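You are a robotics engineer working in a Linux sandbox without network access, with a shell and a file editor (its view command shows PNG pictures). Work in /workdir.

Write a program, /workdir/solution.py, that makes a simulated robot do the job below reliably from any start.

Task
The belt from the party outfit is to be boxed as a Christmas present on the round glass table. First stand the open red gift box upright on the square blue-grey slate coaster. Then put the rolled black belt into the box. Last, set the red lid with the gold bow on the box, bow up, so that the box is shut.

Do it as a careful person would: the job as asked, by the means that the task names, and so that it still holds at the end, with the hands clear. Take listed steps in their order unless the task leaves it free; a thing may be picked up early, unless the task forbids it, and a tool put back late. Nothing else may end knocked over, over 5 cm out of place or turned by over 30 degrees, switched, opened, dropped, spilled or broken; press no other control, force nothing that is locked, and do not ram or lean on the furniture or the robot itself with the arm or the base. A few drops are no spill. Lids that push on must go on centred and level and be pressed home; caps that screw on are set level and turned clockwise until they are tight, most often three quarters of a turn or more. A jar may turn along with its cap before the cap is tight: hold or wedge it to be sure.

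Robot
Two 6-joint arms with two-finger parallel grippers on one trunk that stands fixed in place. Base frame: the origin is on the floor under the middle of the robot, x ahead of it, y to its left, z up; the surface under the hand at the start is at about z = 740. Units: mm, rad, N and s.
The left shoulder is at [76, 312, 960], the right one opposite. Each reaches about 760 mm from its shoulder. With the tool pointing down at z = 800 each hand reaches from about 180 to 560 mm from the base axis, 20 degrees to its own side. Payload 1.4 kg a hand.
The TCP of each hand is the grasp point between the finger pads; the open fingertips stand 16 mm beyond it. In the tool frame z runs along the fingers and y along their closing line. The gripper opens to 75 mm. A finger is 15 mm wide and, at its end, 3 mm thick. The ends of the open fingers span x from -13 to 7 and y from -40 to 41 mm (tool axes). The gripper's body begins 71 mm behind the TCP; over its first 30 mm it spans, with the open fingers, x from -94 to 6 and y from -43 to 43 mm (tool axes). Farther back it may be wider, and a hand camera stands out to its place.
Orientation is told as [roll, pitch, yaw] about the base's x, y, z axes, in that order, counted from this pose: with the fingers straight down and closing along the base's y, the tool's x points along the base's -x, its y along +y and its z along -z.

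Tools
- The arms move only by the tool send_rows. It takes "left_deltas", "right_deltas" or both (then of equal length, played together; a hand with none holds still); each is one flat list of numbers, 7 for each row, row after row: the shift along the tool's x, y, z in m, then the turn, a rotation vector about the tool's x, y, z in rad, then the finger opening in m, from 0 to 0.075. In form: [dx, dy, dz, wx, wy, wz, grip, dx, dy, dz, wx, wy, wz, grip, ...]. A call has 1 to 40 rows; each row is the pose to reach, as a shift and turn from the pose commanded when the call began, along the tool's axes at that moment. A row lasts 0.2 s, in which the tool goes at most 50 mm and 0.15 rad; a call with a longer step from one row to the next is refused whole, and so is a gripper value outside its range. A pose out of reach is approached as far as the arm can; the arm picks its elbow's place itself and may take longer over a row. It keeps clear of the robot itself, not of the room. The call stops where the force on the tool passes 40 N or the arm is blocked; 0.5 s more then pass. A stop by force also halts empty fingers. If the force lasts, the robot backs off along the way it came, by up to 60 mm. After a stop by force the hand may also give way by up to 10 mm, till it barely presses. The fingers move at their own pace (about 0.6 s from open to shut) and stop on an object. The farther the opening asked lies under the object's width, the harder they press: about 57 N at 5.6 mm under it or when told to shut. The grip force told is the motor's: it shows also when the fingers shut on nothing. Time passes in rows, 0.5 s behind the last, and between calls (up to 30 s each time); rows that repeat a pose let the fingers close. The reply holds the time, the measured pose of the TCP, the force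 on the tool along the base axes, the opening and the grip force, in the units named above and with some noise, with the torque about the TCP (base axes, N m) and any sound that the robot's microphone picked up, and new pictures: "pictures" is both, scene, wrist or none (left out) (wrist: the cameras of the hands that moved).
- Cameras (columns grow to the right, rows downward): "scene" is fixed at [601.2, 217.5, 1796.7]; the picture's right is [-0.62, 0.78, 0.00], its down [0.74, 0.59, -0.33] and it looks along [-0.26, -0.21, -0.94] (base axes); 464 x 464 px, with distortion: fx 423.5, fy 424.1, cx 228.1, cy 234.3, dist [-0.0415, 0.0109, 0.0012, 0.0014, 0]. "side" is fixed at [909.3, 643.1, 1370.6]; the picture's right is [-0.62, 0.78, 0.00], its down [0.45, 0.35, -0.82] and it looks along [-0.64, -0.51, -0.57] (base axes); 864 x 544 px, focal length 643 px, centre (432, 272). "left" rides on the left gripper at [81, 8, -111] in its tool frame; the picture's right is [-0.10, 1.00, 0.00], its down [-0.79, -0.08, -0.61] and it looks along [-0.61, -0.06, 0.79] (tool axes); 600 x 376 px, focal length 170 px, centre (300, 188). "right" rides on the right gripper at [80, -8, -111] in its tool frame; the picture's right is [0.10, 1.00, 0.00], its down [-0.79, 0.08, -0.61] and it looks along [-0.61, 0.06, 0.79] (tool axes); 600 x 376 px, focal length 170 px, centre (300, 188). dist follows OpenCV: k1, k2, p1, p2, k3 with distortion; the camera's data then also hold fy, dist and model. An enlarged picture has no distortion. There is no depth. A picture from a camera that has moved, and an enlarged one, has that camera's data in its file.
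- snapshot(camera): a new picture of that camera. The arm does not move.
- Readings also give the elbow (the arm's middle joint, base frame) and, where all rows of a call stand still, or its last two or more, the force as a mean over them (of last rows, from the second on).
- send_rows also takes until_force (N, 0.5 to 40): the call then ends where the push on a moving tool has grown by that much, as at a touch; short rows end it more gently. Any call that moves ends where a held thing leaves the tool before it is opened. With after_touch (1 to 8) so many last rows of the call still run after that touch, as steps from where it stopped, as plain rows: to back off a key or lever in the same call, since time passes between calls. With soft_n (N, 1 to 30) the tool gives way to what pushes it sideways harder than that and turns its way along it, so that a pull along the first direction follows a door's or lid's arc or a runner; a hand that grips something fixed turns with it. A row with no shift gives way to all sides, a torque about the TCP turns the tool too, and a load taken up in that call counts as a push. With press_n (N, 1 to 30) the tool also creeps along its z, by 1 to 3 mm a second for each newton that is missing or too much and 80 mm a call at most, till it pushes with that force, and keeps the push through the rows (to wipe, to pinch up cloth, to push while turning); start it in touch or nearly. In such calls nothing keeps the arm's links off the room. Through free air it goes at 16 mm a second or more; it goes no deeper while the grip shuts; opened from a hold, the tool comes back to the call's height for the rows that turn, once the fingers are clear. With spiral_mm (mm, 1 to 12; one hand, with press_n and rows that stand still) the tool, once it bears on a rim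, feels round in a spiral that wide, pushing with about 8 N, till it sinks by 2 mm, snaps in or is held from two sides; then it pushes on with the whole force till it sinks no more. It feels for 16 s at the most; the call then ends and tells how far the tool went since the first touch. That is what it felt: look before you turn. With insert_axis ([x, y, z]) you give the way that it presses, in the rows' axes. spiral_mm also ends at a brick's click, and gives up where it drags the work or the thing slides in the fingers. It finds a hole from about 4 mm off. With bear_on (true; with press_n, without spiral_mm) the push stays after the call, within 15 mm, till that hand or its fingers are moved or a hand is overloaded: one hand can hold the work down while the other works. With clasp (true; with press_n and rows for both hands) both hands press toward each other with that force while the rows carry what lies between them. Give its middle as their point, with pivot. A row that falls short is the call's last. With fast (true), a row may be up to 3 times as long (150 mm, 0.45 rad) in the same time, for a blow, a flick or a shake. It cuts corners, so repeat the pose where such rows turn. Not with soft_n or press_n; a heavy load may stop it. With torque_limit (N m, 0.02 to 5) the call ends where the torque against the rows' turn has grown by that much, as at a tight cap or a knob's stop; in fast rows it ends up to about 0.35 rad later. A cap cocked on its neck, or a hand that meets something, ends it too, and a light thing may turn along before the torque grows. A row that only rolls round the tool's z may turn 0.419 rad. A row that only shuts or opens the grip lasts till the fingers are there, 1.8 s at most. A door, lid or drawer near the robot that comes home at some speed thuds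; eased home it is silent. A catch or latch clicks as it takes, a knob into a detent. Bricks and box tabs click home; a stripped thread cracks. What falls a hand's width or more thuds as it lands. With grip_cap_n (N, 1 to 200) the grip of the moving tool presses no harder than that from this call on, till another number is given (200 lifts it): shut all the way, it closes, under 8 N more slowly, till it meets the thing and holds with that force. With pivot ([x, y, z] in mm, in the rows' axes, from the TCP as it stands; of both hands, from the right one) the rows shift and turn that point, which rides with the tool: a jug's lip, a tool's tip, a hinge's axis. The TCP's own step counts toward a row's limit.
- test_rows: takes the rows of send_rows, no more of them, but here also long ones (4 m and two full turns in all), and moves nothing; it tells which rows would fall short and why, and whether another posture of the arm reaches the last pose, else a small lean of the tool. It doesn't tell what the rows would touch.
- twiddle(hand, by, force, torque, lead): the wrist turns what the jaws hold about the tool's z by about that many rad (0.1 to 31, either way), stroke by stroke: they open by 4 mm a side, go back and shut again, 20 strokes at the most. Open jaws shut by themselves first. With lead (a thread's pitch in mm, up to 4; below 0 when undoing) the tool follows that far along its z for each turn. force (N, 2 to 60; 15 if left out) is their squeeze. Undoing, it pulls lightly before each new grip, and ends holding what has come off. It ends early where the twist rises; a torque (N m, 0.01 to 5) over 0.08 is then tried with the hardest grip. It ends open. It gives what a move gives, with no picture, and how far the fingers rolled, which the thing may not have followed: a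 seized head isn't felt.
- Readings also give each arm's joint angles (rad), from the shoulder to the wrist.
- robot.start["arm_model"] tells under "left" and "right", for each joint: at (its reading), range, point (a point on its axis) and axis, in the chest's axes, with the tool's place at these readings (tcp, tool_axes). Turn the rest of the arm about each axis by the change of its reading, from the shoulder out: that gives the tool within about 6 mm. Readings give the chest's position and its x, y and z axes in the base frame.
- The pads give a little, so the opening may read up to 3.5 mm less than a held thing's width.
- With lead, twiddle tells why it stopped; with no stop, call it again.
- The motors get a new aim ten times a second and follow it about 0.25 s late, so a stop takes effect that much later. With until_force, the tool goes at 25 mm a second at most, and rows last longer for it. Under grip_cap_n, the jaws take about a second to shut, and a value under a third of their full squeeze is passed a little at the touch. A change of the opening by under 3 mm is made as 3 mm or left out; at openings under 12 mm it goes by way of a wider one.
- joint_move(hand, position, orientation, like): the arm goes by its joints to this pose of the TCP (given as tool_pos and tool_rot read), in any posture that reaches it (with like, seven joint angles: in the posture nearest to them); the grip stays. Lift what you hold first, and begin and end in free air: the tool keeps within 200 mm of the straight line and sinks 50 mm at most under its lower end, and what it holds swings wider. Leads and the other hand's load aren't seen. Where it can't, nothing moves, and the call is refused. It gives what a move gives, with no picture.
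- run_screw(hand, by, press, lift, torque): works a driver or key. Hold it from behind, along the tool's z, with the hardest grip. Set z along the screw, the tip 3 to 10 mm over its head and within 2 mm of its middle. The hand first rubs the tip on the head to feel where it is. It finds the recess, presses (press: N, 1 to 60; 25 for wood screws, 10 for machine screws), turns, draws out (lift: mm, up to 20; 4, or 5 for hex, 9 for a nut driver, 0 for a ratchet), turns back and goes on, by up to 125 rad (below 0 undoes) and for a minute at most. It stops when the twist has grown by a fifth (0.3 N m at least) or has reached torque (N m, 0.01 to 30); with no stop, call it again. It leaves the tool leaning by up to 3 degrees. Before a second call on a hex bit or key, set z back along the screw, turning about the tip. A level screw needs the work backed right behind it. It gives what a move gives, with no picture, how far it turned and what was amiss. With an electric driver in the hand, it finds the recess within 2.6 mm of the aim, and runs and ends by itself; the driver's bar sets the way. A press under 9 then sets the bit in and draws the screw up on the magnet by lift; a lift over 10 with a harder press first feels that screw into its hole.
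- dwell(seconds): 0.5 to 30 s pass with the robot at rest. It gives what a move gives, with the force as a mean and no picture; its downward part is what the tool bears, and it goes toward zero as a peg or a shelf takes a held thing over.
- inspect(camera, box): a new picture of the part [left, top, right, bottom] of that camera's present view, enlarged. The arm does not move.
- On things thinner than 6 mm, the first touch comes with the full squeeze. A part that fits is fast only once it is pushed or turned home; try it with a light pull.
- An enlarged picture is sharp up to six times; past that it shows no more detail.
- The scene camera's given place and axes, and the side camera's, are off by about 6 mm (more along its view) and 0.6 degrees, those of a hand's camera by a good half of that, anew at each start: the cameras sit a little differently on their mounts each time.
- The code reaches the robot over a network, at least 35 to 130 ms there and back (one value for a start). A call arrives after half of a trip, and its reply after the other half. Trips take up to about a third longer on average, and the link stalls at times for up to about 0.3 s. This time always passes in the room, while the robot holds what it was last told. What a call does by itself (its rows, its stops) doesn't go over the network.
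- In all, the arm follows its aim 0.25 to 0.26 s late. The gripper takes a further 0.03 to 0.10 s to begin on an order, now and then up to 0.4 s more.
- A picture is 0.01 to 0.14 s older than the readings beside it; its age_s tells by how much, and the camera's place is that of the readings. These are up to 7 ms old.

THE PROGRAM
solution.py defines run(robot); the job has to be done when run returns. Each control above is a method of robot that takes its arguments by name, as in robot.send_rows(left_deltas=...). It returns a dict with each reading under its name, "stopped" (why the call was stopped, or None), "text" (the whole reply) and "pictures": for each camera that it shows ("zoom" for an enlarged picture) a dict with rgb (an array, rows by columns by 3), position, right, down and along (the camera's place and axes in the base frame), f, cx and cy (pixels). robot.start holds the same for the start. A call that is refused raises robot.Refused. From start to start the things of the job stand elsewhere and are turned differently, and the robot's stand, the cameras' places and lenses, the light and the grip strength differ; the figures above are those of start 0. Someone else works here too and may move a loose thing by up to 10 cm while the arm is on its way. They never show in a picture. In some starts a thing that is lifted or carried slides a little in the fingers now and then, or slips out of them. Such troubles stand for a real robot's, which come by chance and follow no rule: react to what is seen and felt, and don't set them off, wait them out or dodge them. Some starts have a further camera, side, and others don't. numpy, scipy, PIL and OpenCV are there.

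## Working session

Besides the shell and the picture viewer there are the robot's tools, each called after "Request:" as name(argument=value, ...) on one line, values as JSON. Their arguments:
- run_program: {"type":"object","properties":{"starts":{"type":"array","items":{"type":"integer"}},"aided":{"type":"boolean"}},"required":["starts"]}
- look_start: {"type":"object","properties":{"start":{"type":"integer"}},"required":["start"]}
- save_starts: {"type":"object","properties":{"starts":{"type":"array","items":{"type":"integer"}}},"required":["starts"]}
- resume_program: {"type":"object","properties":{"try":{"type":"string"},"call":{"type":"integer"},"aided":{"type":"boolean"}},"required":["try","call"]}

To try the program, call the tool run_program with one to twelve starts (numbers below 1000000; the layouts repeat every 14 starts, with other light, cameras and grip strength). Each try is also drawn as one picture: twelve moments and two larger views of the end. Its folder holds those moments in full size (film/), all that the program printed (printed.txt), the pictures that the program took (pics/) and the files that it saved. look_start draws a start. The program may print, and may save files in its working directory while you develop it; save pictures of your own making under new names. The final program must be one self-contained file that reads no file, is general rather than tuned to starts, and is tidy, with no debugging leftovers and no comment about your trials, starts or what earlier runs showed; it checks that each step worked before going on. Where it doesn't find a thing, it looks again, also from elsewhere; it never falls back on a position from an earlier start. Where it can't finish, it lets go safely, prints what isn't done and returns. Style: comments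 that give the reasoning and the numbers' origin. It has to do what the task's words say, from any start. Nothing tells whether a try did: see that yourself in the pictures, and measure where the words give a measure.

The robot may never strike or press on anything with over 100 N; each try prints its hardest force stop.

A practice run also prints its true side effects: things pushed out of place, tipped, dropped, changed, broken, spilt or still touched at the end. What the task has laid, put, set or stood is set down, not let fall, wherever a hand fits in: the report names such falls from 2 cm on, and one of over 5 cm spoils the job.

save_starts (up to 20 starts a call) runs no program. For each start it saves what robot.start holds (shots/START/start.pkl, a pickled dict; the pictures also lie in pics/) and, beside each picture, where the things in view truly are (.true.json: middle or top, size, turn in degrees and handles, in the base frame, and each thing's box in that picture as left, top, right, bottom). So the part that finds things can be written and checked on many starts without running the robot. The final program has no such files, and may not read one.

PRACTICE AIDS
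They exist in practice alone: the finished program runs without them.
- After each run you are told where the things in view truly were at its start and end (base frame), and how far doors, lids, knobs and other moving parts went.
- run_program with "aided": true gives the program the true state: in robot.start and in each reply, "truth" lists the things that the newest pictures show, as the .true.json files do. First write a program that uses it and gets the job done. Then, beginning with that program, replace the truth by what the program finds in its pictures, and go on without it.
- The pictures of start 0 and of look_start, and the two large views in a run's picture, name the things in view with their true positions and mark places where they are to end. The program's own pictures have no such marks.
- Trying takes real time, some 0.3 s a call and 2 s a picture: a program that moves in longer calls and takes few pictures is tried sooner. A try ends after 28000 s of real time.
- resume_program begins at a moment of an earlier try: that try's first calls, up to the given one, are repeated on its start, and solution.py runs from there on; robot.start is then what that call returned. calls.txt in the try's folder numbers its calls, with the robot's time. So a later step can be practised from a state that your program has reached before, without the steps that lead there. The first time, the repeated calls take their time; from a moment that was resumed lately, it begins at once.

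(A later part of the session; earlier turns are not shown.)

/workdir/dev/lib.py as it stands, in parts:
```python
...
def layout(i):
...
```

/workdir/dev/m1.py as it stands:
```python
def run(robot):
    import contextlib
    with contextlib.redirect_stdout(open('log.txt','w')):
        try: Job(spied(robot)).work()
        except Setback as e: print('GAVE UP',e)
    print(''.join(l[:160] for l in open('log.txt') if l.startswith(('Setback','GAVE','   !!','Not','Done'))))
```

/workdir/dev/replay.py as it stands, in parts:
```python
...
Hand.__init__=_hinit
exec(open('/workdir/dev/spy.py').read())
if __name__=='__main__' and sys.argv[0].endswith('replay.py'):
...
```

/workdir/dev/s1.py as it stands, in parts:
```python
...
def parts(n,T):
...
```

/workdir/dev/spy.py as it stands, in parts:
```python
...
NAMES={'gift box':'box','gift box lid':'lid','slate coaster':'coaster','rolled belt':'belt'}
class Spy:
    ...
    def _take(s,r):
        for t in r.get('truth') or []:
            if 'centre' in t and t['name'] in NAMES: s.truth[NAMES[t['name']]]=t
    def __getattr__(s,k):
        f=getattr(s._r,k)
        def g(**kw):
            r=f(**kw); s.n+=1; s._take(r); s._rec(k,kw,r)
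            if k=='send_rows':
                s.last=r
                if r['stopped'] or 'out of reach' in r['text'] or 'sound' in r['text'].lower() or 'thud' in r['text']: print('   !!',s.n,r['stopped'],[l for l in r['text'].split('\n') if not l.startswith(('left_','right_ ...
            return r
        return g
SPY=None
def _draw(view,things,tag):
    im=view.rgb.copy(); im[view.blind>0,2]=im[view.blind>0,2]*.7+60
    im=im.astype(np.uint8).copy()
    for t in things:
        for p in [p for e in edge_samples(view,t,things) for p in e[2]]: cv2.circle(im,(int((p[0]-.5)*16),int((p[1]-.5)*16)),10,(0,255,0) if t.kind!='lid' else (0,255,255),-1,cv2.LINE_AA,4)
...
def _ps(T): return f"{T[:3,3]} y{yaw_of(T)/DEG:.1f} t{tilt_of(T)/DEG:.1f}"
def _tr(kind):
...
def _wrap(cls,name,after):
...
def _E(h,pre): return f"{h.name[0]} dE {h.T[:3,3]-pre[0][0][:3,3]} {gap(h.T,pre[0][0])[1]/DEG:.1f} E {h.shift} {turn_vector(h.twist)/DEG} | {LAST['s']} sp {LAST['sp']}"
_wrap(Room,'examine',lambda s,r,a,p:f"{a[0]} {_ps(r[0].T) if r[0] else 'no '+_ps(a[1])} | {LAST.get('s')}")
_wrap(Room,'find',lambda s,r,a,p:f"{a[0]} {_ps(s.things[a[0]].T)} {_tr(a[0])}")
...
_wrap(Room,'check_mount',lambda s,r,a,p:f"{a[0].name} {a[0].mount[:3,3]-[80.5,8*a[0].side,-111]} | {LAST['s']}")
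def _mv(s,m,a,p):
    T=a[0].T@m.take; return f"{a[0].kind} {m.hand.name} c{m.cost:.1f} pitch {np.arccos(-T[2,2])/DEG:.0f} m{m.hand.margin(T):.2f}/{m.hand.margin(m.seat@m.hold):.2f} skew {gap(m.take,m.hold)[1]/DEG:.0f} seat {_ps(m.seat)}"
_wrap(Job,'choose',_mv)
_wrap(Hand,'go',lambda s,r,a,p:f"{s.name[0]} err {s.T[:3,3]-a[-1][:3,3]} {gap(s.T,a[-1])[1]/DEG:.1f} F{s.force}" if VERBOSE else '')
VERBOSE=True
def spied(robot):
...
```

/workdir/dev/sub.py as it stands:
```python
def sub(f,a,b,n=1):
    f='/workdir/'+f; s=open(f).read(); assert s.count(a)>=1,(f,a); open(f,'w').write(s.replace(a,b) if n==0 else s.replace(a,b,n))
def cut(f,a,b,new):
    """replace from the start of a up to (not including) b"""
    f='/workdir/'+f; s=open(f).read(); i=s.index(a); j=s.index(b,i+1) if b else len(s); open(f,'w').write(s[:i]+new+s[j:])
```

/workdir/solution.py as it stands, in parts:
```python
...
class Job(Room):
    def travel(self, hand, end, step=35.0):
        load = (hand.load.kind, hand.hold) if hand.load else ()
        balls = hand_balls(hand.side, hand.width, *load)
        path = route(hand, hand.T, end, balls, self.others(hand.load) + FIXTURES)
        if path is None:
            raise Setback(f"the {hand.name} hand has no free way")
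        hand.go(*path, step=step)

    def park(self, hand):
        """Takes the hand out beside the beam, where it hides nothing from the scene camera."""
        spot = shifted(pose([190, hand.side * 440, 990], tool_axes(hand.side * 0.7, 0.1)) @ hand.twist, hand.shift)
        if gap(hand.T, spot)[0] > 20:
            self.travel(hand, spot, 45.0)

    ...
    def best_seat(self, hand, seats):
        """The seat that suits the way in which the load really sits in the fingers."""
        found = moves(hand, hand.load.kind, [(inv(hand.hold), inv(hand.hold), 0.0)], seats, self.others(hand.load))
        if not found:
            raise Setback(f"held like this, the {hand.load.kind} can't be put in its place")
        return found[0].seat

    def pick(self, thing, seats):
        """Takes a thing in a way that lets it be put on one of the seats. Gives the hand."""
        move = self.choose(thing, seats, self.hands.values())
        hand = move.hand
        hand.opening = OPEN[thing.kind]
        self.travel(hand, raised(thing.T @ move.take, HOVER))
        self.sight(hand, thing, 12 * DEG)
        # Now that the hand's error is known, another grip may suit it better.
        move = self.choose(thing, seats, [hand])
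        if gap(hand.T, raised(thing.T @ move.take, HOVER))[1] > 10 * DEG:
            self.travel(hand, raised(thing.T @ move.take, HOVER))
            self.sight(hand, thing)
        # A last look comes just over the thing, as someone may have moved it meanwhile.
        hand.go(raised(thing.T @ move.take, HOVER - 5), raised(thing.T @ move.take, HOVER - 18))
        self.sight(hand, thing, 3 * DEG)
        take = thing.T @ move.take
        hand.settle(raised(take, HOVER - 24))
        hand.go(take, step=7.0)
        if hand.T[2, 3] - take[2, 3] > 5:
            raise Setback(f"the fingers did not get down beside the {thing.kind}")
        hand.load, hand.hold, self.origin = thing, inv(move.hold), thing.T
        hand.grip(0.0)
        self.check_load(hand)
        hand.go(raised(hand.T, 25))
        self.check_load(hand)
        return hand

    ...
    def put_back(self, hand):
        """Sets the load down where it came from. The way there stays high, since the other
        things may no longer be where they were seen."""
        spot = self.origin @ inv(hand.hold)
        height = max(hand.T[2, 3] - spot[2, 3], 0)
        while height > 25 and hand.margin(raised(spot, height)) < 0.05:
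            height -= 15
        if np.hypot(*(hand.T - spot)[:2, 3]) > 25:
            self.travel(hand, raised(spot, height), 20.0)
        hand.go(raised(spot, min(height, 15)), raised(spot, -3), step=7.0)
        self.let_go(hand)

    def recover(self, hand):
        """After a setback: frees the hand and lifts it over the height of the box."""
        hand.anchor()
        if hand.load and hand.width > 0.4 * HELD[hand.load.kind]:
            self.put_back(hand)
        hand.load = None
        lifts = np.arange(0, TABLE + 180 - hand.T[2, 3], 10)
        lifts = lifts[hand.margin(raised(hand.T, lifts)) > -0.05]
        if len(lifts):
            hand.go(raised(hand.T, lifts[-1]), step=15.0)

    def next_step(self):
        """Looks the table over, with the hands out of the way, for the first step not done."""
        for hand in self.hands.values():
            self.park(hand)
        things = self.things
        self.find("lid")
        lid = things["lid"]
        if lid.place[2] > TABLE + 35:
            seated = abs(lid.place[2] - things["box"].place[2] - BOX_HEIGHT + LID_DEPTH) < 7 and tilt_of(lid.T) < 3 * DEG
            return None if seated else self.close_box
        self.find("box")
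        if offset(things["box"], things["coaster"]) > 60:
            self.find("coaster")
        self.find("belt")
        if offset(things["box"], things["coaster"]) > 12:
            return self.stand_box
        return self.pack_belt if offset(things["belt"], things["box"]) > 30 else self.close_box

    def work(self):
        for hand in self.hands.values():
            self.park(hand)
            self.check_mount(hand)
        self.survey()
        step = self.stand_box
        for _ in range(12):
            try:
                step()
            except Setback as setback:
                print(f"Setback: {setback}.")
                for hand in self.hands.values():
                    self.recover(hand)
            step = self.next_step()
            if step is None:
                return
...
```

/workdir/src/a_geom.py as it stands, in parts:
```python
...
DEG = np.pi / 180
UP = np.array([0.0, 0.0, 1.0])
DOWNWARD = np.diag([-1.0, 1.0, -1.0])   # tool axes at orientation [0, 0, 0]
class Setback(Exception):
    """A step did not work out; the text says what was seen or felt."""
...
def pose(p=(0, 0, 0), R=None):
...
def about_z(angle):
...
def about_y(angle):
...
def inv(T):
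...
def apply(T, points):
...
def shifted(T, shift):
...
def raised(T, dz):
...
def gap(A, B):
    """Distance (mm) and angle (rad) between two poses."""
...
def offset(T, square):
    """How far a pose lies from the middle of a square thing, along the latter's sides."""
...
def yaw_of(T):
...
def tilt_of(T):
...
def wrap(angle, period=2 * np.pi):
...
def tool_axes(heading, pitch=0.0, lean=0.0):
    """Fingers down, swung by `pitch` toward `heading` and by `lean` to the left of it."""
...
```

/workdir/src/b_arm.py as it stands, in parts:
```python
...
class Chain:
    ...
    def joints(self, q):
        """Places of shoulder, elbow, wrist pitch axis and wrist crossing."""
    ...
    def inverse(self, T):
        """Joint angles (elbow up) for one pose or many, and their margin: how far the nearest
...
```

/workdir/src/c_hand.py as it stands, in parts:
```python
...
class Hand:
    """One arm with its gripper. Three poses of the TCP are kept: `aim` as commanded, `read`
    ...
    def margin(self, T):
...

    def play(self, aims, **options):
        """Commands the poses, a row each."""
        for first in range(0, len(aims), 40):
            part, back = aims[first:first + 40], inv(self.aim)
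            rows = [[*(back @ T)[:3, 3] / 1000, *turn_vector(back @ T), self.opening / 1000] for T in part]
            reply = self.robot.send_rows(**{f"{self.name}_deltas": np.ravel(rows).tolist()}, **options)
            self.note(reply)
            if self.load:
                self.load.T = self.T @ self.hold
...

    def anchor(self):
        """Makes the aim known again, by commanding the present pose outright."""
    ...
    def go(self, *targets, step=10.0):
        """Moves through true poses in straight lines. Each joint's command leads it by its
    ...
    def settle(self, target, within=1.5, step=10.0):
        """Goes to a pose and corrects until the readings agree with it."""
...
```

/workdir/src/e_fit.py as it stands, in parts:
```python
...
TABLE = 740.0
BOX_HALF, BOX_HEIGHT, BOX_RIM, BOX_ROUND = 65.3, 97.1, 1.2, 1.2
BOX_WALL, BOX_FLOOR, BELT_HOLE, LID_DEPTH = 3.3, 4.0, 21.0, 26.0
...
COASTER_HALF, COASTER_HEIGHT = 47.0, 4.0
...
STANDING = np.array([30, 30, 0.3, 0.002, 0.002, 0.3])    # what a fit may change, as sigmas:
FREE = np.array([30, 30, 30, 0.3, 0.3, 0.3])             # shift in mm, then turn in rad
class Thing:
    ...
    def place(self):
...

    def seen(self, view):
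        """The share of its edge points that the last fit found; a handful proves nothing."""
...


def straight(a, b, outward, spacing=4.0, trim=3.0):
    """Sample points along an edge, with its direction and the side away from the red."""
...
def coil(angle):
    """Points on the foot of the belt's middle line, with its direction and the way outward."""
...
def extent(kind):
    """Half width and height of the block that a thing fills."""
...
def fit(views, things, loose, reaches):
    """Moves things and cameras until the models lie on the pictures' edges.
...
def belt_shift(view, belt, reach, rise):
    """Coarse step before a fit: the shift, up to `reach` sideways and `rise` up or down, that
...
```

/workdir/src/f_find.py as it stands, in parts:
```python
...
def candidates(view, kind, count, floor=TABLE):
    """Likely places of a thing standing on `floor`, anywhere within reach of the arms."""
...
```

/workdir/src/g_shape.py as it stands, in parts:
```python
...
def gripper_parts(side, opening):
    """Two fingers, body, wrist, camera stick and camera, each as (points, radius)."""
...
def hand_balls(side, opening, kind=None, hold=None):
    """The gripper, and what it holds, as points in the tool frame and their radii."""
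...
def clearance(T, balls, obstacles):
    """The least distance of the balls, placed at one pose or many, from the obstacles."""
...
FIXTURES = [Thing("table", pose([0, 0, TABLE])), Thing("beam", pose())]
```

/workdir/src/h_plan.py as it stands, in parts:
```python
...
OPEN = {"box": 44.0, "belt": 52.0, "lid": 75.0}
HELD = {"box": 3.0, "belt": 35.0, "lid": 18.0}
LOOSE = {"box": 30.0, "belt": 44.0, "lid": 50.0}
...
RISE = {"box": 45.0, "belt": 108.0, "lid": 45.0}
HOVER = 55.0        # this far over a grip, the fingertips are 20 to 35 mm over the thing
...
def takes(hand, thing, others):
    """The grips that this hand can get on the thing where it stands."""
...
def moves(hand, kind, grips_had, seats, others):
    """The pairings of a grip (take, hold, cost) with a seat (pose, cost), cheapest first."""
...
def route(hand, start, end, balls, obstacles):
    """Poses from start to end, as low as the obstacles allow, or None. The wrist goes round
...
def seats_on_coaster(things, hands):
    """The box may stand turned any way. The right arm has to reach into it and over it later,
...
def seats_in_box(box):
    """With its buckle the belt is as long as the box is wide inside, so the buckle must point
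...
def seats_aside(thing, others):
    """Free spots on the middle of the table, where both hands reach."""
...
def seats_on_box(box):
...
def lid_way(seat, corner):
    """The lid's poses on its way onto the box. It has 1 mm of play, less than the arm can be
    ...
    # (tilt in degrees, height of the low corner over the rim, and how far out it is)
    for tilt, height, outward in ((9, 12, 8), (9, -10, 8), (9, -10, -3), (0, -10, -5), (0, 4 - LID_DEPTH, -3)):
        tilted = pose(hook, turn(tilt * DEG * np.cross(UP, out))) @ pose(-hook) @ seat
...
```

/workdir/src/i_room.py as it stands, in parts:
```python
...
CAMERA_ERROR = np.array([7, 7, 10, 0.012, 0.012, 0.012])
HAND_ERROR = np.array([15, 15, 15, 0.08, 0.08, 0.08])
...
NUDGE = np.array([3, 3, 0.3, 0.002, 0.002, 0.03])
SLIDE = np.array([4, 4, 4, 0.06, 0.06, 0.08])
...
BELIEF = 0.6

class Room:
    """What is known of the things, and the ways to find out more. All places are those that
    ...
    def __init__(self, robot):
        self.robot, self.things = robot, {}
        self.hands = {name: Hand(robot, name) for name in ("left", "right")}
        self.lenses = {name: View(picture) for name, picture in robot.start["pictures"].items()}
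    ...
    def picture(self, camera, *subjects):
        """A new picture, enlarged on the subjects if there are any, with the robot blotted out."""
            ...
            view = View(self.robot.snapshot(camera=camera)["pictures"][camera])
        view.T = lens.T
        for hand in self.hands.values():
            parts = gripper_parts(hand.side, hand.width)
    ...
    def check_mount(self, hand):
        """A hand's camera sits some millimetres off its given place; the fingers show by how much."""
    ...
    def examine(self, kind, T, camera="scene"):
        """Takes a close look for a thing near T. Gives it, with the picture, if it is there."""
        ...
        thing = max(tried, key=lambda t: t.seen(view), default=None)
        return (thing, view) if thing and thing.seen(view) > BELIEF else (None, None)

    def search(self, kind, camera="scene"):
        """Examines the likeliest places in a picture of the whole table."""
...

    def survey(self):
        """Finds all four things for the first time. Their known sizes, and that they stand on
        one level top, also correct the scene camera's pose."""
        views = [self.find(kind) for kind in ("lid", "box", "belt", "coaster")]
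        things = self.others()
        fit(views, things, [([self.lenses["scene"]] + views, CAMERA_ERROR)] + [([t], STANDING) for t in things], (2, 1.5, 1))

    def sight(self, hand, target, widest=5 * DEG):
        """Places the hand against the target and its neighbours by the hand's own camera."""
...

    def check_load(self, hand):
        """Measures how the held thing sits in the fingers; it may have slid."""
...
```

```bash
cd /workdir && python3 - <<'E'
exec(open('/workdir/dev/sub.py').read())
cut('src/e_fit.py','    def seen(self, view):','def straight(','''    def seen(self, *views):
        """The share of its edge points that the last fit found; a handful proves nothing."""
        return sum(self.found[view] for view in views) / max(sum(self.due[view] for view in views), 25)


''')
sub('src/i_room.py','''        self.robot, self.things = robot, {}
''','''        self.robot, self.things, self.shut = robot, {}, False
''')
cut('src/i_room.py','    def search(self','    def survey(','''    def search(self, kind, camera):
        """Examines the place where the thing was, then the likeliest ones on the whole table."""
        def places():
            if kind in self.things:
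                yield self.things[kind].T
            yield from (T for _, T in candidates(self.picture(camera), kind, 6))

        return next(filter(None, (self.examine(kind, T, camera) for T in places())), None)

    def floor_under(self, thing):
        box, coaster = self.things.get("box"), self.things.get("coaster")
        if thing.kind == "lid" and self.shut:
            return box.place[2] + BOX_HEIGHT - LID_DEPTH
        if thing.kind == "belt" and box and offset(thing.T, box.T) < 40:
            return box.place[2] + BOX_FLOOR
        if thing.kind != "coaster" and coaster and offset(thing.T, coaster.T) < COASTER_HALF:
            return TABLE + COASTER_HEIGHT
        return TABLE

    def level(self, thing, view):
        """Sets a thing flat on what it stands on, keeping it on its edges in the picture."""
        ray = apply(thing.T, UP * extent(thing.kind)[1]) - view.T[:3, 3]
        thing.T = pose(thing.place + ray * (self.floor_under(thing) - thing.place[2]) / ray[2], about_z(yaw_of(thing.T)))
        fit([view], [thing] + self.others(thing), [([thing], STANDING)], (3, 1.5, 1))

    def find(self, kind):
        """Searches with one camera after the other. Gives the picture that shows the thing."""
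        found = next(filter(None, (self.search(kind, camera) for camera in self.lookouts())), None)
        if not found:
            raise Setback(f"the {kind} is not to be seen")
        thing, view = found
        self.things[kind] = thing
        if kind == "lid" and not aloft(thing):
            self.shut = False
        if self.shut or not aloft(thing):
            self.level(thing, view)
        return view

''')
sub('src/i_room.py','''        return (thing, view) if thing and thing.seen(view) > BELIEF else (None, None)''','''        return (thing, view) if thing and thing.seen(view) > BELIEF else None''')
sub('src/i_room.py','''class Room:''','''def aloft(thing):
    """Whether a thing lies on the box. Its size in a picture tells its height within 10 mm."""
    return thing.place[2] > TABLE + 35


class Room:''')
sub('src/i_room.py','''        view.T = lens.T
''','''        view.T, view.camera = lens.T, camera
''')
cut('src/i_room.py','        views = [self.find(kind)','    def sight(','''        views = [self.find(kind) for kind in ("lid", "box", "belt", "coaster")]
        views, things = [view for view in views if view.camera == "scene"], self.others()
        fit(views, things, [([self.lenses["scene"]] + views, CAMERA_ERROR)] + [([t], STANDING) for t in things], (2, 1.5, 1))

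''')
cut('src/i_room.py','    def check_load(',None,'''    def track(self, thing, view):
        """Follows a thing's small moves in a hand camera's picture. Tells whether it is seen."""
        before = thing.T
        if thing.kind == "belt":
            thing.T = shifted(thing.T, belt_shift(view, thing, 9, 9))
        near = [t for t in self.others(thing) if t.kind == "box"]
        fit([view], [thing] + near, [([thing], SLIDE)], (12, 8, 5, 3, 2, 1.5, 1))
        if thing.seen(view) > 0.7 * BELIEF and gap(before, thing.T)[0] < 20:
            return True
        thing.T = before
        return False

    def check_load(self, hand):
        """Measures how the held thing sits in the fingers; it may have slid."""
        load = hand.load
        if not hand.holds():
            raise Setback(f"the {load.kind} is not in the fingers")
        if not self.track(load, self.picture(hand.name, load)):
            raise Setback(f"the {load.kind} does not sit in the fingers as it should")
        hand.hold = inv(hand.T) @ load.T

    def watch_load(self, hand, *targets):
        """Places hand, load and target by the hand's camera and the scene camera together:
        each is poor along its own line of sight."""
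        tcp, load = Thing("hand", hand.T), hand.load
        far, near = self.picture("scene", load, *targets), self.picture(hand.name, load, *targets)
        things = [t for t in self.others() if t.kind != "belt"]
        before = [t.T for t in things]
        fit([far], things, [([tcp, near, load], HAND_ERROR / 4)], (20, 14, 10, 6))
        fit([far, near], things, [([tcp, near], HAND_ERROR / 2), ([load], FREE)] + [([t], NUDGE) for t in targets],
            (8, 6, 4, 2.5, 1.5, 1))
        for thing in (load, *targets):
            if thing.seen(far, near) < BELIEF:
                for t, T in zip(things, before):
                    t.T = T
                raise Setback(f"the {thing.kind} is not where it should be")
        hand.T, hand.hold = tcp.T, inv(tcp.T) @ load.T
''')
sub('src/c_hand.py','''    def play(self''','''    def holds(self):
        return self.load is not None and self.width > 0.4 * HELD[self.load.kind]

    def play(self''')
E
cat > src/j_job.py <<'E'

# ---------------------------------------------------------------- handling

class Job(Room):

    def __init__(self, robot):
        super().__init__(robot)
        self.origin = None                      # where the load was picked up
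        self.grip_in_use, self.failed_grips = None, []

    def travel(self, hand, end, step=35.0):
        load = (hand.load.kind, hand.hold) if hand.load else ()
        balls = hand_balls(hand.side, hand.width, *load)
        path = route(hand, hand.T, end, balls, self.others(hand.load) + FIXTURES)
        if path is None:
            raise Setback(f"the {hand.name} hand has no free way")
        hand.go(*path, step=step)

    def park(self, hand):
        """Takes the hand out beside the beam, where it hides nothing from the scene camera."""
        spot = shifted(pose([190, hand.side * 440, 990], tool_axes(hand.side * 0.7, 0.1)) @ hand.twist, hand.shift)
        if gap(hand.T, spot)[0] > 20:
            self.travel(hand, spot, 45.0)

    def lookouts(self):
        """The cameras to search with. In its turn each hand's camera is brought over the table."""
        yield "scene"
        if "side" in self.lenses:
            yield "side"
        for hand in self.hands.values():
            for other in self.hands.values():
                if other is not hand:
                    self.park(other)
            self.travel(hand, pose([400, hand.side * 110, 960], tool_axes(-hand.side * 0.4, 35 * DEG)))
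            yield hand.name

    def choose(self, thing, seats, hands):
        """The cheapest move for which there is also a free way, or None."""
        others, kind = self.others(thing), thing.kind

        def options(hand):
            # Grips like those that have failed come last.
            failed = [T for name, what, T in self.failed_grips if (name, what) == (hand.name, kind)]
            had = [(take, hold, cost + sum(0.3 + 1.5 * np.exp(-(gap(thing.T @ take, T)[1] / 0.4) ** 2) for T in failed))
                   for take, hold, cost in takes(hand, thing, others)]
            return moves(hand, kind, had, seats, others)

        for move in islice(heapq.merge(*map(options, hands), key=lambda m: m.cost), 12):
            balls = hand_balls(move.hand.side, HELD[kind], kind, inv(move.hold))
            start, end = raised(thing.T @ move.take, 25), raised(move.seat @ move.hold, RISE[kind])
            if route(move.hand, start, end, balls, others + FIXTURES):
                return move
        return None

    def best_seat(self, hand, seats):
        """The seat that suits the way in which the load really sits in the fingers."""
        grip = (inv(hand.hold), inv(hand.hold), 0.0)
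        for move in moves(hand, hand.load.kind, [grip], list(seats), self.others(hand.load)):
            return move.seat
        raise Setback(f"held like this, the {hand.load.kind} can't be put in its place")

    def pick(self, thing, seats, move):
        """Takes a thing in a way that lets it be put on one of the seats."""
        hand = move.hand
        hand.opening = OPEN[thing.kind]
        self.grip_in_use = (hand.name, thing.kind, thing.T @ move.take)
        self.travel(hand, raised(thing.T @ move.take, HOVER))
        self.sight(hand, thing, 12 * DEG)
        # Now that the hand's error is known, another grip may suit it better.
        move = self.choose(thing, seats, [hand])
        if move is None:
            raise Setback(f"the {hand.name} hand does not reach the {thing.kind} after all")
        self.grip_in_use = (hand.name, thing.kind, thing.T @ move.take)
        if np.dot(gap(hand.T, raised(thing.T @ move.take, HOVER)), [1, 150]) > 35:
            self.travel(hand, raised(thing.T @ move.take, HOVER))
            self.sight(hand, thing)
        # A last look comes just over the thing, as someone may have moved it meanwhile.
        hand.go(raised(thing.T @ move.take, HOVER - 5), raised(thing.T @ move.take, HOVER - 18))
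        self.sight(hand, thing, 3 * DEG)
        take = thing.T @ move.take
        hand.settle(raised(take, HOVER - 24))
        hand.go(take, step=7.0)
        if hand.T[2, 3] - take[2, 3] > 5:
            raise Setback(f"the fingers did not get down beside the {thing.kind}")
        hand.load, hand.hold, self.origin = thing, inv(move.hold), thing.T
        hand.grip(0.0)
        self.check_load(hand)
        hand.go(raised(hand.T, 25))
        self.check_load(hand)

    def let_go(self, hand):
        """Opens and draws the fingers out. Tells whether the thing is seen to have stayed."""
        thing, low, hand.load = hand.load, hand.T, None
        hand.grip(LOOSE[thing.kind])
        for rock in (6 * DEG, -6 * DEG, 0):
            hand.go(raised(low, 35))
            view = self.picture(hand.name)
            stayed = self.track(thing, view)
            if stayed or not rock or not self.track(Thing(thing.kind, hand.T @ hand.hold), view):
                break
            # It has come along on a finger: back down, and lever it off against what it stands on.
            hand.go(low, low @ pose(R=about_y(rock)), step=7.0)
        hand.go(raised(low, RISE[thing.kind]))
        return stayed

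    def shift(self, thing, seats, put):
        """Picks a thing up and has `put` bring it to one of the seats. If no hand can do that in
        one go, it is set down on the middle of the table instead, to be taken anew."""
        seats = list(seats)
        move = self.choose(thing, seats, self.hands.values()) if seats else None
        if move is None:
            seats, put = list(seats_aside(thing, self.others(thing))), self.set_down
            move = self.choose(thing, seats, self.hands.values())
        if move is None:
            raise Setback(f"no hand can take the {thing.kind}")
        self.pick(thing, seats, move)
        put(move.hand, seats)

    def set_down(self, hand, seats):
        """Stands the load on the table or the coaster, steered by the scene camera."""
        seat = self.best_seat(hand, seats)
        self.travel(hand, raised(seat, 25) @ inv(hand.hold), 20.0)
        self.check_load(hand)
        self.watch_load(hand)
        hand.settle(raised(seat, 12) @ inv(hand.hold))
        self.watch_load(hand)
        hand.go(raised(seat, 8) @ inv(hand.hold), raised(seat, -3) @ inv(hand.hold), step=5.0)
        self.let_go(hand)

    def lower_into_box(self, hand, seats):
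        box = self.things["box"]
        self.travel(hand, raised(self.best_seat(hand, seats), RISE["belt"]) @ inv(hand.hold), 20.0)
        self.check_load(hand)
        self.sight(hand, box)
        seat = inv(box.T) @ self.best_seat(hand, seats_in_box(box))
        for height in (RISE["belt"] - 8, 50):
            hand.settle(raised(box.T @ seat, height) @ inv(hand.hold))
            self.check_load(hand)
            self.sight(hand, box, 2 * DEG)
        # Hardly any pressure: on opening, it would push the finger down into the coil.
        hand.go(raised(box.T @ seat, 42) @ inv(hand.hold), raised(box.T @ seat, -1) @ inv(hand.hold), step=7.0)
        self.let_go(hand)

    def fit_on_box(self, hand, seats):
        box, lid = self.things["box"], hand.load
        seat = inv(box.T) @ self.best_seat(hand, seats)

        def way(corner):
            return [T @ inv(hand.hold) for T in lid_way(box.T @ seat, corner)]

        def home():
            # On the rim it would lie 26 mm higher or, with one side in, 11 degrees aslant.
            return lid.place[2] < (box.T @ seat)[2, 3] + 8 and tilt_of(lid.T) < 5 * DEG

        def ease(corner):
            balls = hand_balls(hand.side, hand.width)
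            return min(hand.margin(np.array(way(corner))).min(), clearance(np.array(way(corner)), balls, FIXTURES).min() / 60)

        for corner in sorted(range(4), key=ease, reverse=True)[:3]:
            self.travel(hand, raised(way(corner)[0], 10), 20.0)
            self.check_load(hand)
            self.watch_load(hand, box)
            for _ in range(2):
                hand.settle(way(corner)[0])
                self.watch_load(hand, box)
            for T in way(corner)[1:]:
                hand.go(T, step=4.0)
                if hand.T[2, 3] - T[2, 3] > 11:     # it rests on the rim
                    break
            self.check_load(hand)
            if home():
                self.shut = self.let_go(hand) and home()
                return
        raise Setback("the lid does not go onto the box")

    def put_back(self, hand):
        """Sets the load down where it came from. The way there stays high, since the other
        things may no longer be where they were seen."""
        spot = self.origin @ inv(hand.hold)
        height = max(hand.T[2, 3] - spot[2, 3], 0)
        while height > 25 and hand.margin(raised(spot, height)) < 0.05:
            height -= 15
        if np.hypot(*(hand.T - spot)[:2, 3]) > 25:
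            self.travel(hand, raised(spot, height), 20.0)
        hand.go(raised(spot, min(height, 15)), raised(spot, -3), step=7.0)
        self.let_go(hand)

    def recover(self, hand):
        """After a setback: frees the hand and lifts it over the height of the box."""
        hand.anchor()
        if hand.holds():
            self.put_back(hand)
        elif hand.load:
            # What has slipped out is looked for on the table, first of all under the hand.
            hand.load.T = pose([*hand.load.place[:2], TABLE], about_z(yaw_of(hand.load.T)))
            hand.load = None
        lifts = np.arange(0, TABLE + 180 - hand.T[2, 3], 10)
        lifts = lifts[hand.margin(raised(hand.T, lifts)) > -0.05]
        if len(lifts):
            hand.go(raised(hand.T, lifts[-1]), step=15.0)

    def next_step(self):
        """Looks the table over, with the hands out of the way, for the first step not done.
        Gives it as the arguments of `shift`, or None."""
        things = self.things
        self.find("lid")
        lid, box = things["lid"], things["box"]
        if self.shut:
            # The lid hides the box, but tells where it stands.
            box.T = raised(lid.T, LID_DEPTH - BOX_HEIGHT)
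            return None if offset(box.T, things["coaster"].T) < 25 else (lid, [], None)
        if not aloft(lid):
            self.find("box")
            box = things["box"]
            if offset(box.T, things["coaster"].T) > 90:
                self.find("coaster")
            if "belt" in things:
                self.find("belt")
                if offset(things["belt"].T, box.T) < 30 and not aloft(things["belt"]):
                    del things["belt"]          # from now on it goes with the box
            if offset(box.T, things["coaster"].T) > (12 if "belt" in things else 20):
                return box, seats_on_coaster(things, self.hands), self.set_down
            if "belt" in things:
                return things["belt"], seats_in_box(box), self.lower_into_box
        return lid, seats_on_box(box), self.fit_on_box

    def park_both(self):
        for hand in self.hands.values():
            self.park(hand)

    def work(self):
        self.park_both()
        for hand in self.hands.values():
            self.check_mount(hand)
        self.survey()
        for _ in range(14):
            self.grip_in_use = None
            try:
                self.park_both()
                step = self.next_step()
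                self.park_both()
                if step is None:
                    return
                self.shut = False
                self.shift(*step)
            except Setback as setback:
                print(f"Setback: {setback}.")
                if self.grip_in_use:
                    self.failed_grips.append(self.grip_in_use)
                for hand in self.hands.values():
                    self.recover(hand)
E
python3 - <<'E'
exec(open('/workdir/dev/sub.py').read())
sub('src/h_plan.py','(0, 4 - LID_DEPTH, -3)):','(0, -LID_DEPTH - 3, -3)):')
sub('dev/spy.py','''f"{a[0]} {_ps(r[0].T) if r[0] else 'no '+_ps(a[1])}''','''f"{a[0]} {a[2]} {_ps(r[0].T) if r else 'no '+_ps(a[1])}''')
sub('dev/spy.py','''def _mv(s,m,a,p):
''','''def _mv(s,m,a,p):
    if m is None: return f"{a[0].kind} NONE"
''')
sub('dev/spy.py','''_wrap(Job,'choose',_mv)''','''_wrap(Job,'choose',_mv)
_wrap(Room,'track',lambda s,r,a,p:'' if _tb.extract_stack()[-3].name=='check_load' else f"{r} {a[0].kind} {_ps(a[0].T)} {_tr(a[0].kind)} | {LAST['s']}")
_wrap(Hand,'grip',lambda s,r,a,p:f"{s.name[0]} to {a[0]} w{s.width} z{s.T[2,3]:.1f}")''')
sub('dev/spy.py','''in NAMES: s.truth[NAMES[t['name']]]=t''','''in NAMES:
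                k=NAMES[t['name']]; o=s.truth.get(k); s.truth[k]=t
                held=[h.load.kind for h in ALLHANDS if h.load]
                if o and k not in held and (np.linalg.norm(np.subtract(o['centre'],t['centre']))>25 or abs(o['tilt']-t['tilt'])>15): print('   !! moved',s.n,k,o['centre'],t['centre'],'yaw',o['yaw'],t['yaw'],'tilt',t['tilt'],[np.round(h.T[:3,3]).tolist() for h in ALLHANDS])''')
sub('dev/spy.py','SPY=None\n','''SPY=None
ALLHANDS=[]; _hi0=Hand.__init__
def _hinit0(s,*a): _hi0(s,*a); ALLHANDS.append(s)
Hand.__init__=_hinit0
''')
sub('dev/spy.py',"or 'thud' in r['text']: print(","or 'thud' in r['text']: print(")
E
cat > dev/h2.py <<'E'
exec(open('/workdir/dev/lib.py').read())
from multiprocessing import Pool
cv2.setNumThreads(1)
class Rb: pass
def desc(m,th):
    h=m.hand; T=th.T@m.take; P=m.seat@m.hold
    q,m1=h.chain.inverse(T); q2,m2=h.chain.inverse(P)
    return f"{h.name[0]} c{m.cost:.1f} p{np.arccos(-T[2,2])/DEG:.0f} h{wrap(yaw_of(T[:3,:3]@DOWNWARD)-q[0])/DEG:.0f}>{wrap(yaw_of(P[:3,:3]@DOWNWARD)-q2[0])/DEG:.0f} m{m1:.2f}/{m2:.2f} sk{gap(m.take,m.hold)[1]/DEG:.0f}"
def one(i):
    s,th=layout(i); r=Rb(); r.start=s; J=Job(r); J.things=th
    out=f'{i:2d}'
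    for kind in ('box','belt','lid'):
        t0=time.time()
        seats=list({'box':lambda:seats_on_coaster(th,J.hands),'belt':lambda:seats_in_box(th['box']),'lid':lambda:seats_on_box(th['box'])}[kind]())
        m=J.choose(th[kind],seats,J.hands.values())
        if not m: out+=f' | {kind} NONE'; continue
        out+=f' | {kind} {desc(m,th[kind])} {time.time()-t0:.1f}s'
        th[kind].T=m.seat
        if kind=='belt': del th['belt']
    return out
if __name__=='__main__':
  with Pool(2) as P:
    for o in P.imap(one,range(14)): print(o)
E
python3 dev/h2.py; dev/build.sh dev/spy.py dev/m1.py
```

```text
 0 | box l c0.3 p30 h3>-27 m0.83/1.08 sk0 0.1s | belt r c3.0 p30 h19>-12 m0.43/0.56 sk0 0.2s | lid r c1.2 p35 h62>9 m0.97/0.63 sk0 0.1s
 1 | box l c0.4 p30 h-23>-14 m0.89/0.88 sk0 0.1s | belt r c3.0 p25 h59>7 m1.07/1.04 sk0 0.4s | lid r c1.3 p40 h-39>10 m0.45/1.26 sk0 0.1s
 2 | box l c0.3 p30 h-44>-11 m1.00/1.24 sk0 0.1s | belt r c2.8 p30 h5>-12 m1.02/0.83 sk0 0.2s | lid r c1.9 p60 h20>11 m0.34/1.06 sk10 0.1s
 3 | box l c0.5 p25 h28>3 m0.98/1.03 sk0 0.1s | belt r c3.0 p25 h29>6 m0.76/0.85 sk0 0.4s | lid l c2.1 p60 h-22>-89 m0.26/0.49 sk10 0.1s
 4 | box l c0.3 p25 h46>-20 m1.01/0.74 sk0 0.1s | belt r c2.9 p30 h18>-12 m0.39/0.69 sk0 0.2s | lid r c1.7 p40 h75>9 m0.50/0.90 sk20 0.1s
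 5 | box l c0.4 p30 h7>-22 m0.98/1.20 sk0 0.1s | belt r c2.8 p30 h-50>-12 m0.85/0.93 sk0 0.2s | lid r c1.2 p35 h28>9 m0.58/0.97 sk0 0.1s
 6 | box l c0.3 p25 h47>-8 m1.08/1.15 sk0 0.1s | belt r c3.0 p25 h104>-11 m0.23/1.09 sk0 0.4s | lid r c1.1 p30 h-2>9 m0.89/1.09 sk0 0.1s
 7 | box l c0.3 p25 h-26>-21 m0.87/0.82 sk0 0.1s | belt r c2.8 p30 h-65>-12 m0.96/0.70 sk0 0.1s | lid l c1.5 p45 h27>0 m0.52/0.42 sk10 0.1s
 8 | box l c0.6 p45 h44>-39 m0.59/0.60 sk0 0.1s | belt l c3.3 p30 h42>60 m0.35/0.82 sk0 0.2s | lid r c1.6 p50 h-13>10 m0.39/0.64 sk0 0.1s
 9 | box l c0.4 p25 h6>-19 m1.03/0.67 sk0 0.1s | belt l c2.9 p30 h-22>81 m0.50/0.66 sk0 0.2s | lid l c1.6 p40 h-13>-103 m0.54/0.21 sk0 0.1s
10 | box l c0.3 p30 h-16>-5 m0.66/0.92 sk0 0.1s | belt r c2.8 p30 h68>-12 m0.90/0.68 sk0 0.2s | lid r c2.3 p60 h11>11 m0.29/1.11 sk10 0.1s
11 | box l c0.3 p25 h-5>-27 m0.80/0.81 sk0 0.1s | belt l c2.8 p30 h28>72 m0.80/0.84 sk0 0.3s | lid r c1.3 p40 h-29>9 m0.82/0.63 sk0 0.1s
12 | box l c0.7 p45 h-13>1 m0.42/0.54 sk0 0.1s | belt r c3.1 p25 h40>7 m0.42/0.72 sk0 0.2s | lid r c1.3 p30 h80>9 m0.66/0.70 sk10 0.2s
13 | box l c0.5 p45 h13>-34 m0.65/1.04 sk0 0.1s | belt r c4.4 p30 h31>3 m0.71/0.43 sk0 0.1s | lid r c1.3 p40 h48>9 m0.98/0.64 sk0 0.1s
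```

```bash
cd /workdir && cat > dev/s4.py <<'E'
exec(open('/workdir/dev/s1.py').read().split('rows=[]')[0])
T=pose([293.7,-11.8,889.6],Rotation.from_euler('xyz',[-0.04,-1.04,-0.557]).as_matrix()@DOWNWARD)
q,m,J=parts('left',T); print(m,J,clearance(T,hand_balls(1,17),FIXTURES[1:]))
R=[]
for n,T in B:
    q,m,J=parts(n,T); sd=1 if n=='left' else -1
    c=clearance(T,hand_balls(sd,50),FIXTURES[1:])
    if m>0.1 and c>-8 and apply(T,hand_balls(sd,50)[0])[:,0].min()>100 and apply(T,np.concatenate([p for p,r in gripper_parts(sd,50)[:3]]))[:,0].min()>184: R.append([c,*(J[2]*[1,sd,1]),*(J[3]*[1,sd,1]),*(T[:3,3]*[1,sd,1])])
np.set_printoptions(precision=0); print(np.array(R))
E
python3 dev/s4.py; ls runs | tail -3
```

```text
Counter({("the arm would meet the robot's body", False): 272, ('free', False): 187, ('joint 6 at its end (1 is at the shoulder', False): 25, ('the arm would meet the other arm', False): 5, ('joint 3 at its end (1 is at the shoulder', False): 4, ('joint 4 at its end (1 is at the shoulder', False): 3, ('joint 4, 6 at its end (1 is at the shoul', False): 3, ('joint 3, 4 at its end (1 is at the shoul', False): 1})
0.5335373189516113 [[  69.9   282.51  960.  ]
 [  74.81  273.65 1223.81]
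 [ 164.46  111.97 1052.2 ]
 [ 194.48   57.83 1011.66]] -7.9117442646114
[[  -8.  252.   31. 1017.  255.   27.  943.  301.   52.  779.]
 [  -7.  243.  136. 1022.  256.  125.  950.  304.  149.  787.]
 [   4.  216.  279. 1150.  234.  277. 1078.  231.  277.  906.]
 [  -8.  201.  222.  988.  239.  200.  928.  292.  168.  768.]
 [  -8.  217.   68. 1053.  226.   54.  981.  315.   92.  838.]]
021_start5
021_start6
022_start3
```

```bash
cd /workdir && cat > /tmp/q.py <<'E'
exec(open('/workdir/dev/h2.py').read().split("if __name__")[0])
s,th=layout(3); r=Rb(); r.start=s; J=Job(r); J.things=th
for kind in ('box','belt','lid'):
    seats=list({'box':lambda:seats_on_coaster(th,J.hands),'belt':lambda:seats_in_box(th['box']),'lid':lambda:seats_on_box(th['box'])}[kind]())
    m=J.choose(th[kind],seats,J.hands.values()); P=m.seat@m.hold
    print(kind,P[:3,3],Rotation.from_matrix(P[:3,:3]@DOWNWARD).as_euler('xyz'),clearance(P,hand_balls(m.hand.side,17),FIXTURES[1:]),m.hand.chain.joints(m.hand.chain.inverse(P)[0])[2:].ravel())
    if kind=='lid':
        print([(round(x.cost,1)) for x in [J.choose(th[kind],seats,[h]) for h in J.hands.values()] if x])
    th[kind].T=m.seat
E
python3 /tmp/q.py
```

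```text
box [342.16  32.55 829.1 ] [ 0.   -0.44 -0.7 ] 63.522760445958426 [ 296.42   73.81 1065.5   318.97   52.21  998.41]
belt [283.28 -15.01 783.85] [ 0.   -0.44  1.01] 34.626833397316574 [ 247.63  -65.03 1020.3   267.03  -40.71  953.16]
lid [304.7  -10.14 862.26] [ 0.   -1.05 -2.13] 103.69549418143588 [ 367.17   94.82 1057.44  369.89   93.    983.52]
[np.float64(2.1), np.float64(2.6)]
```

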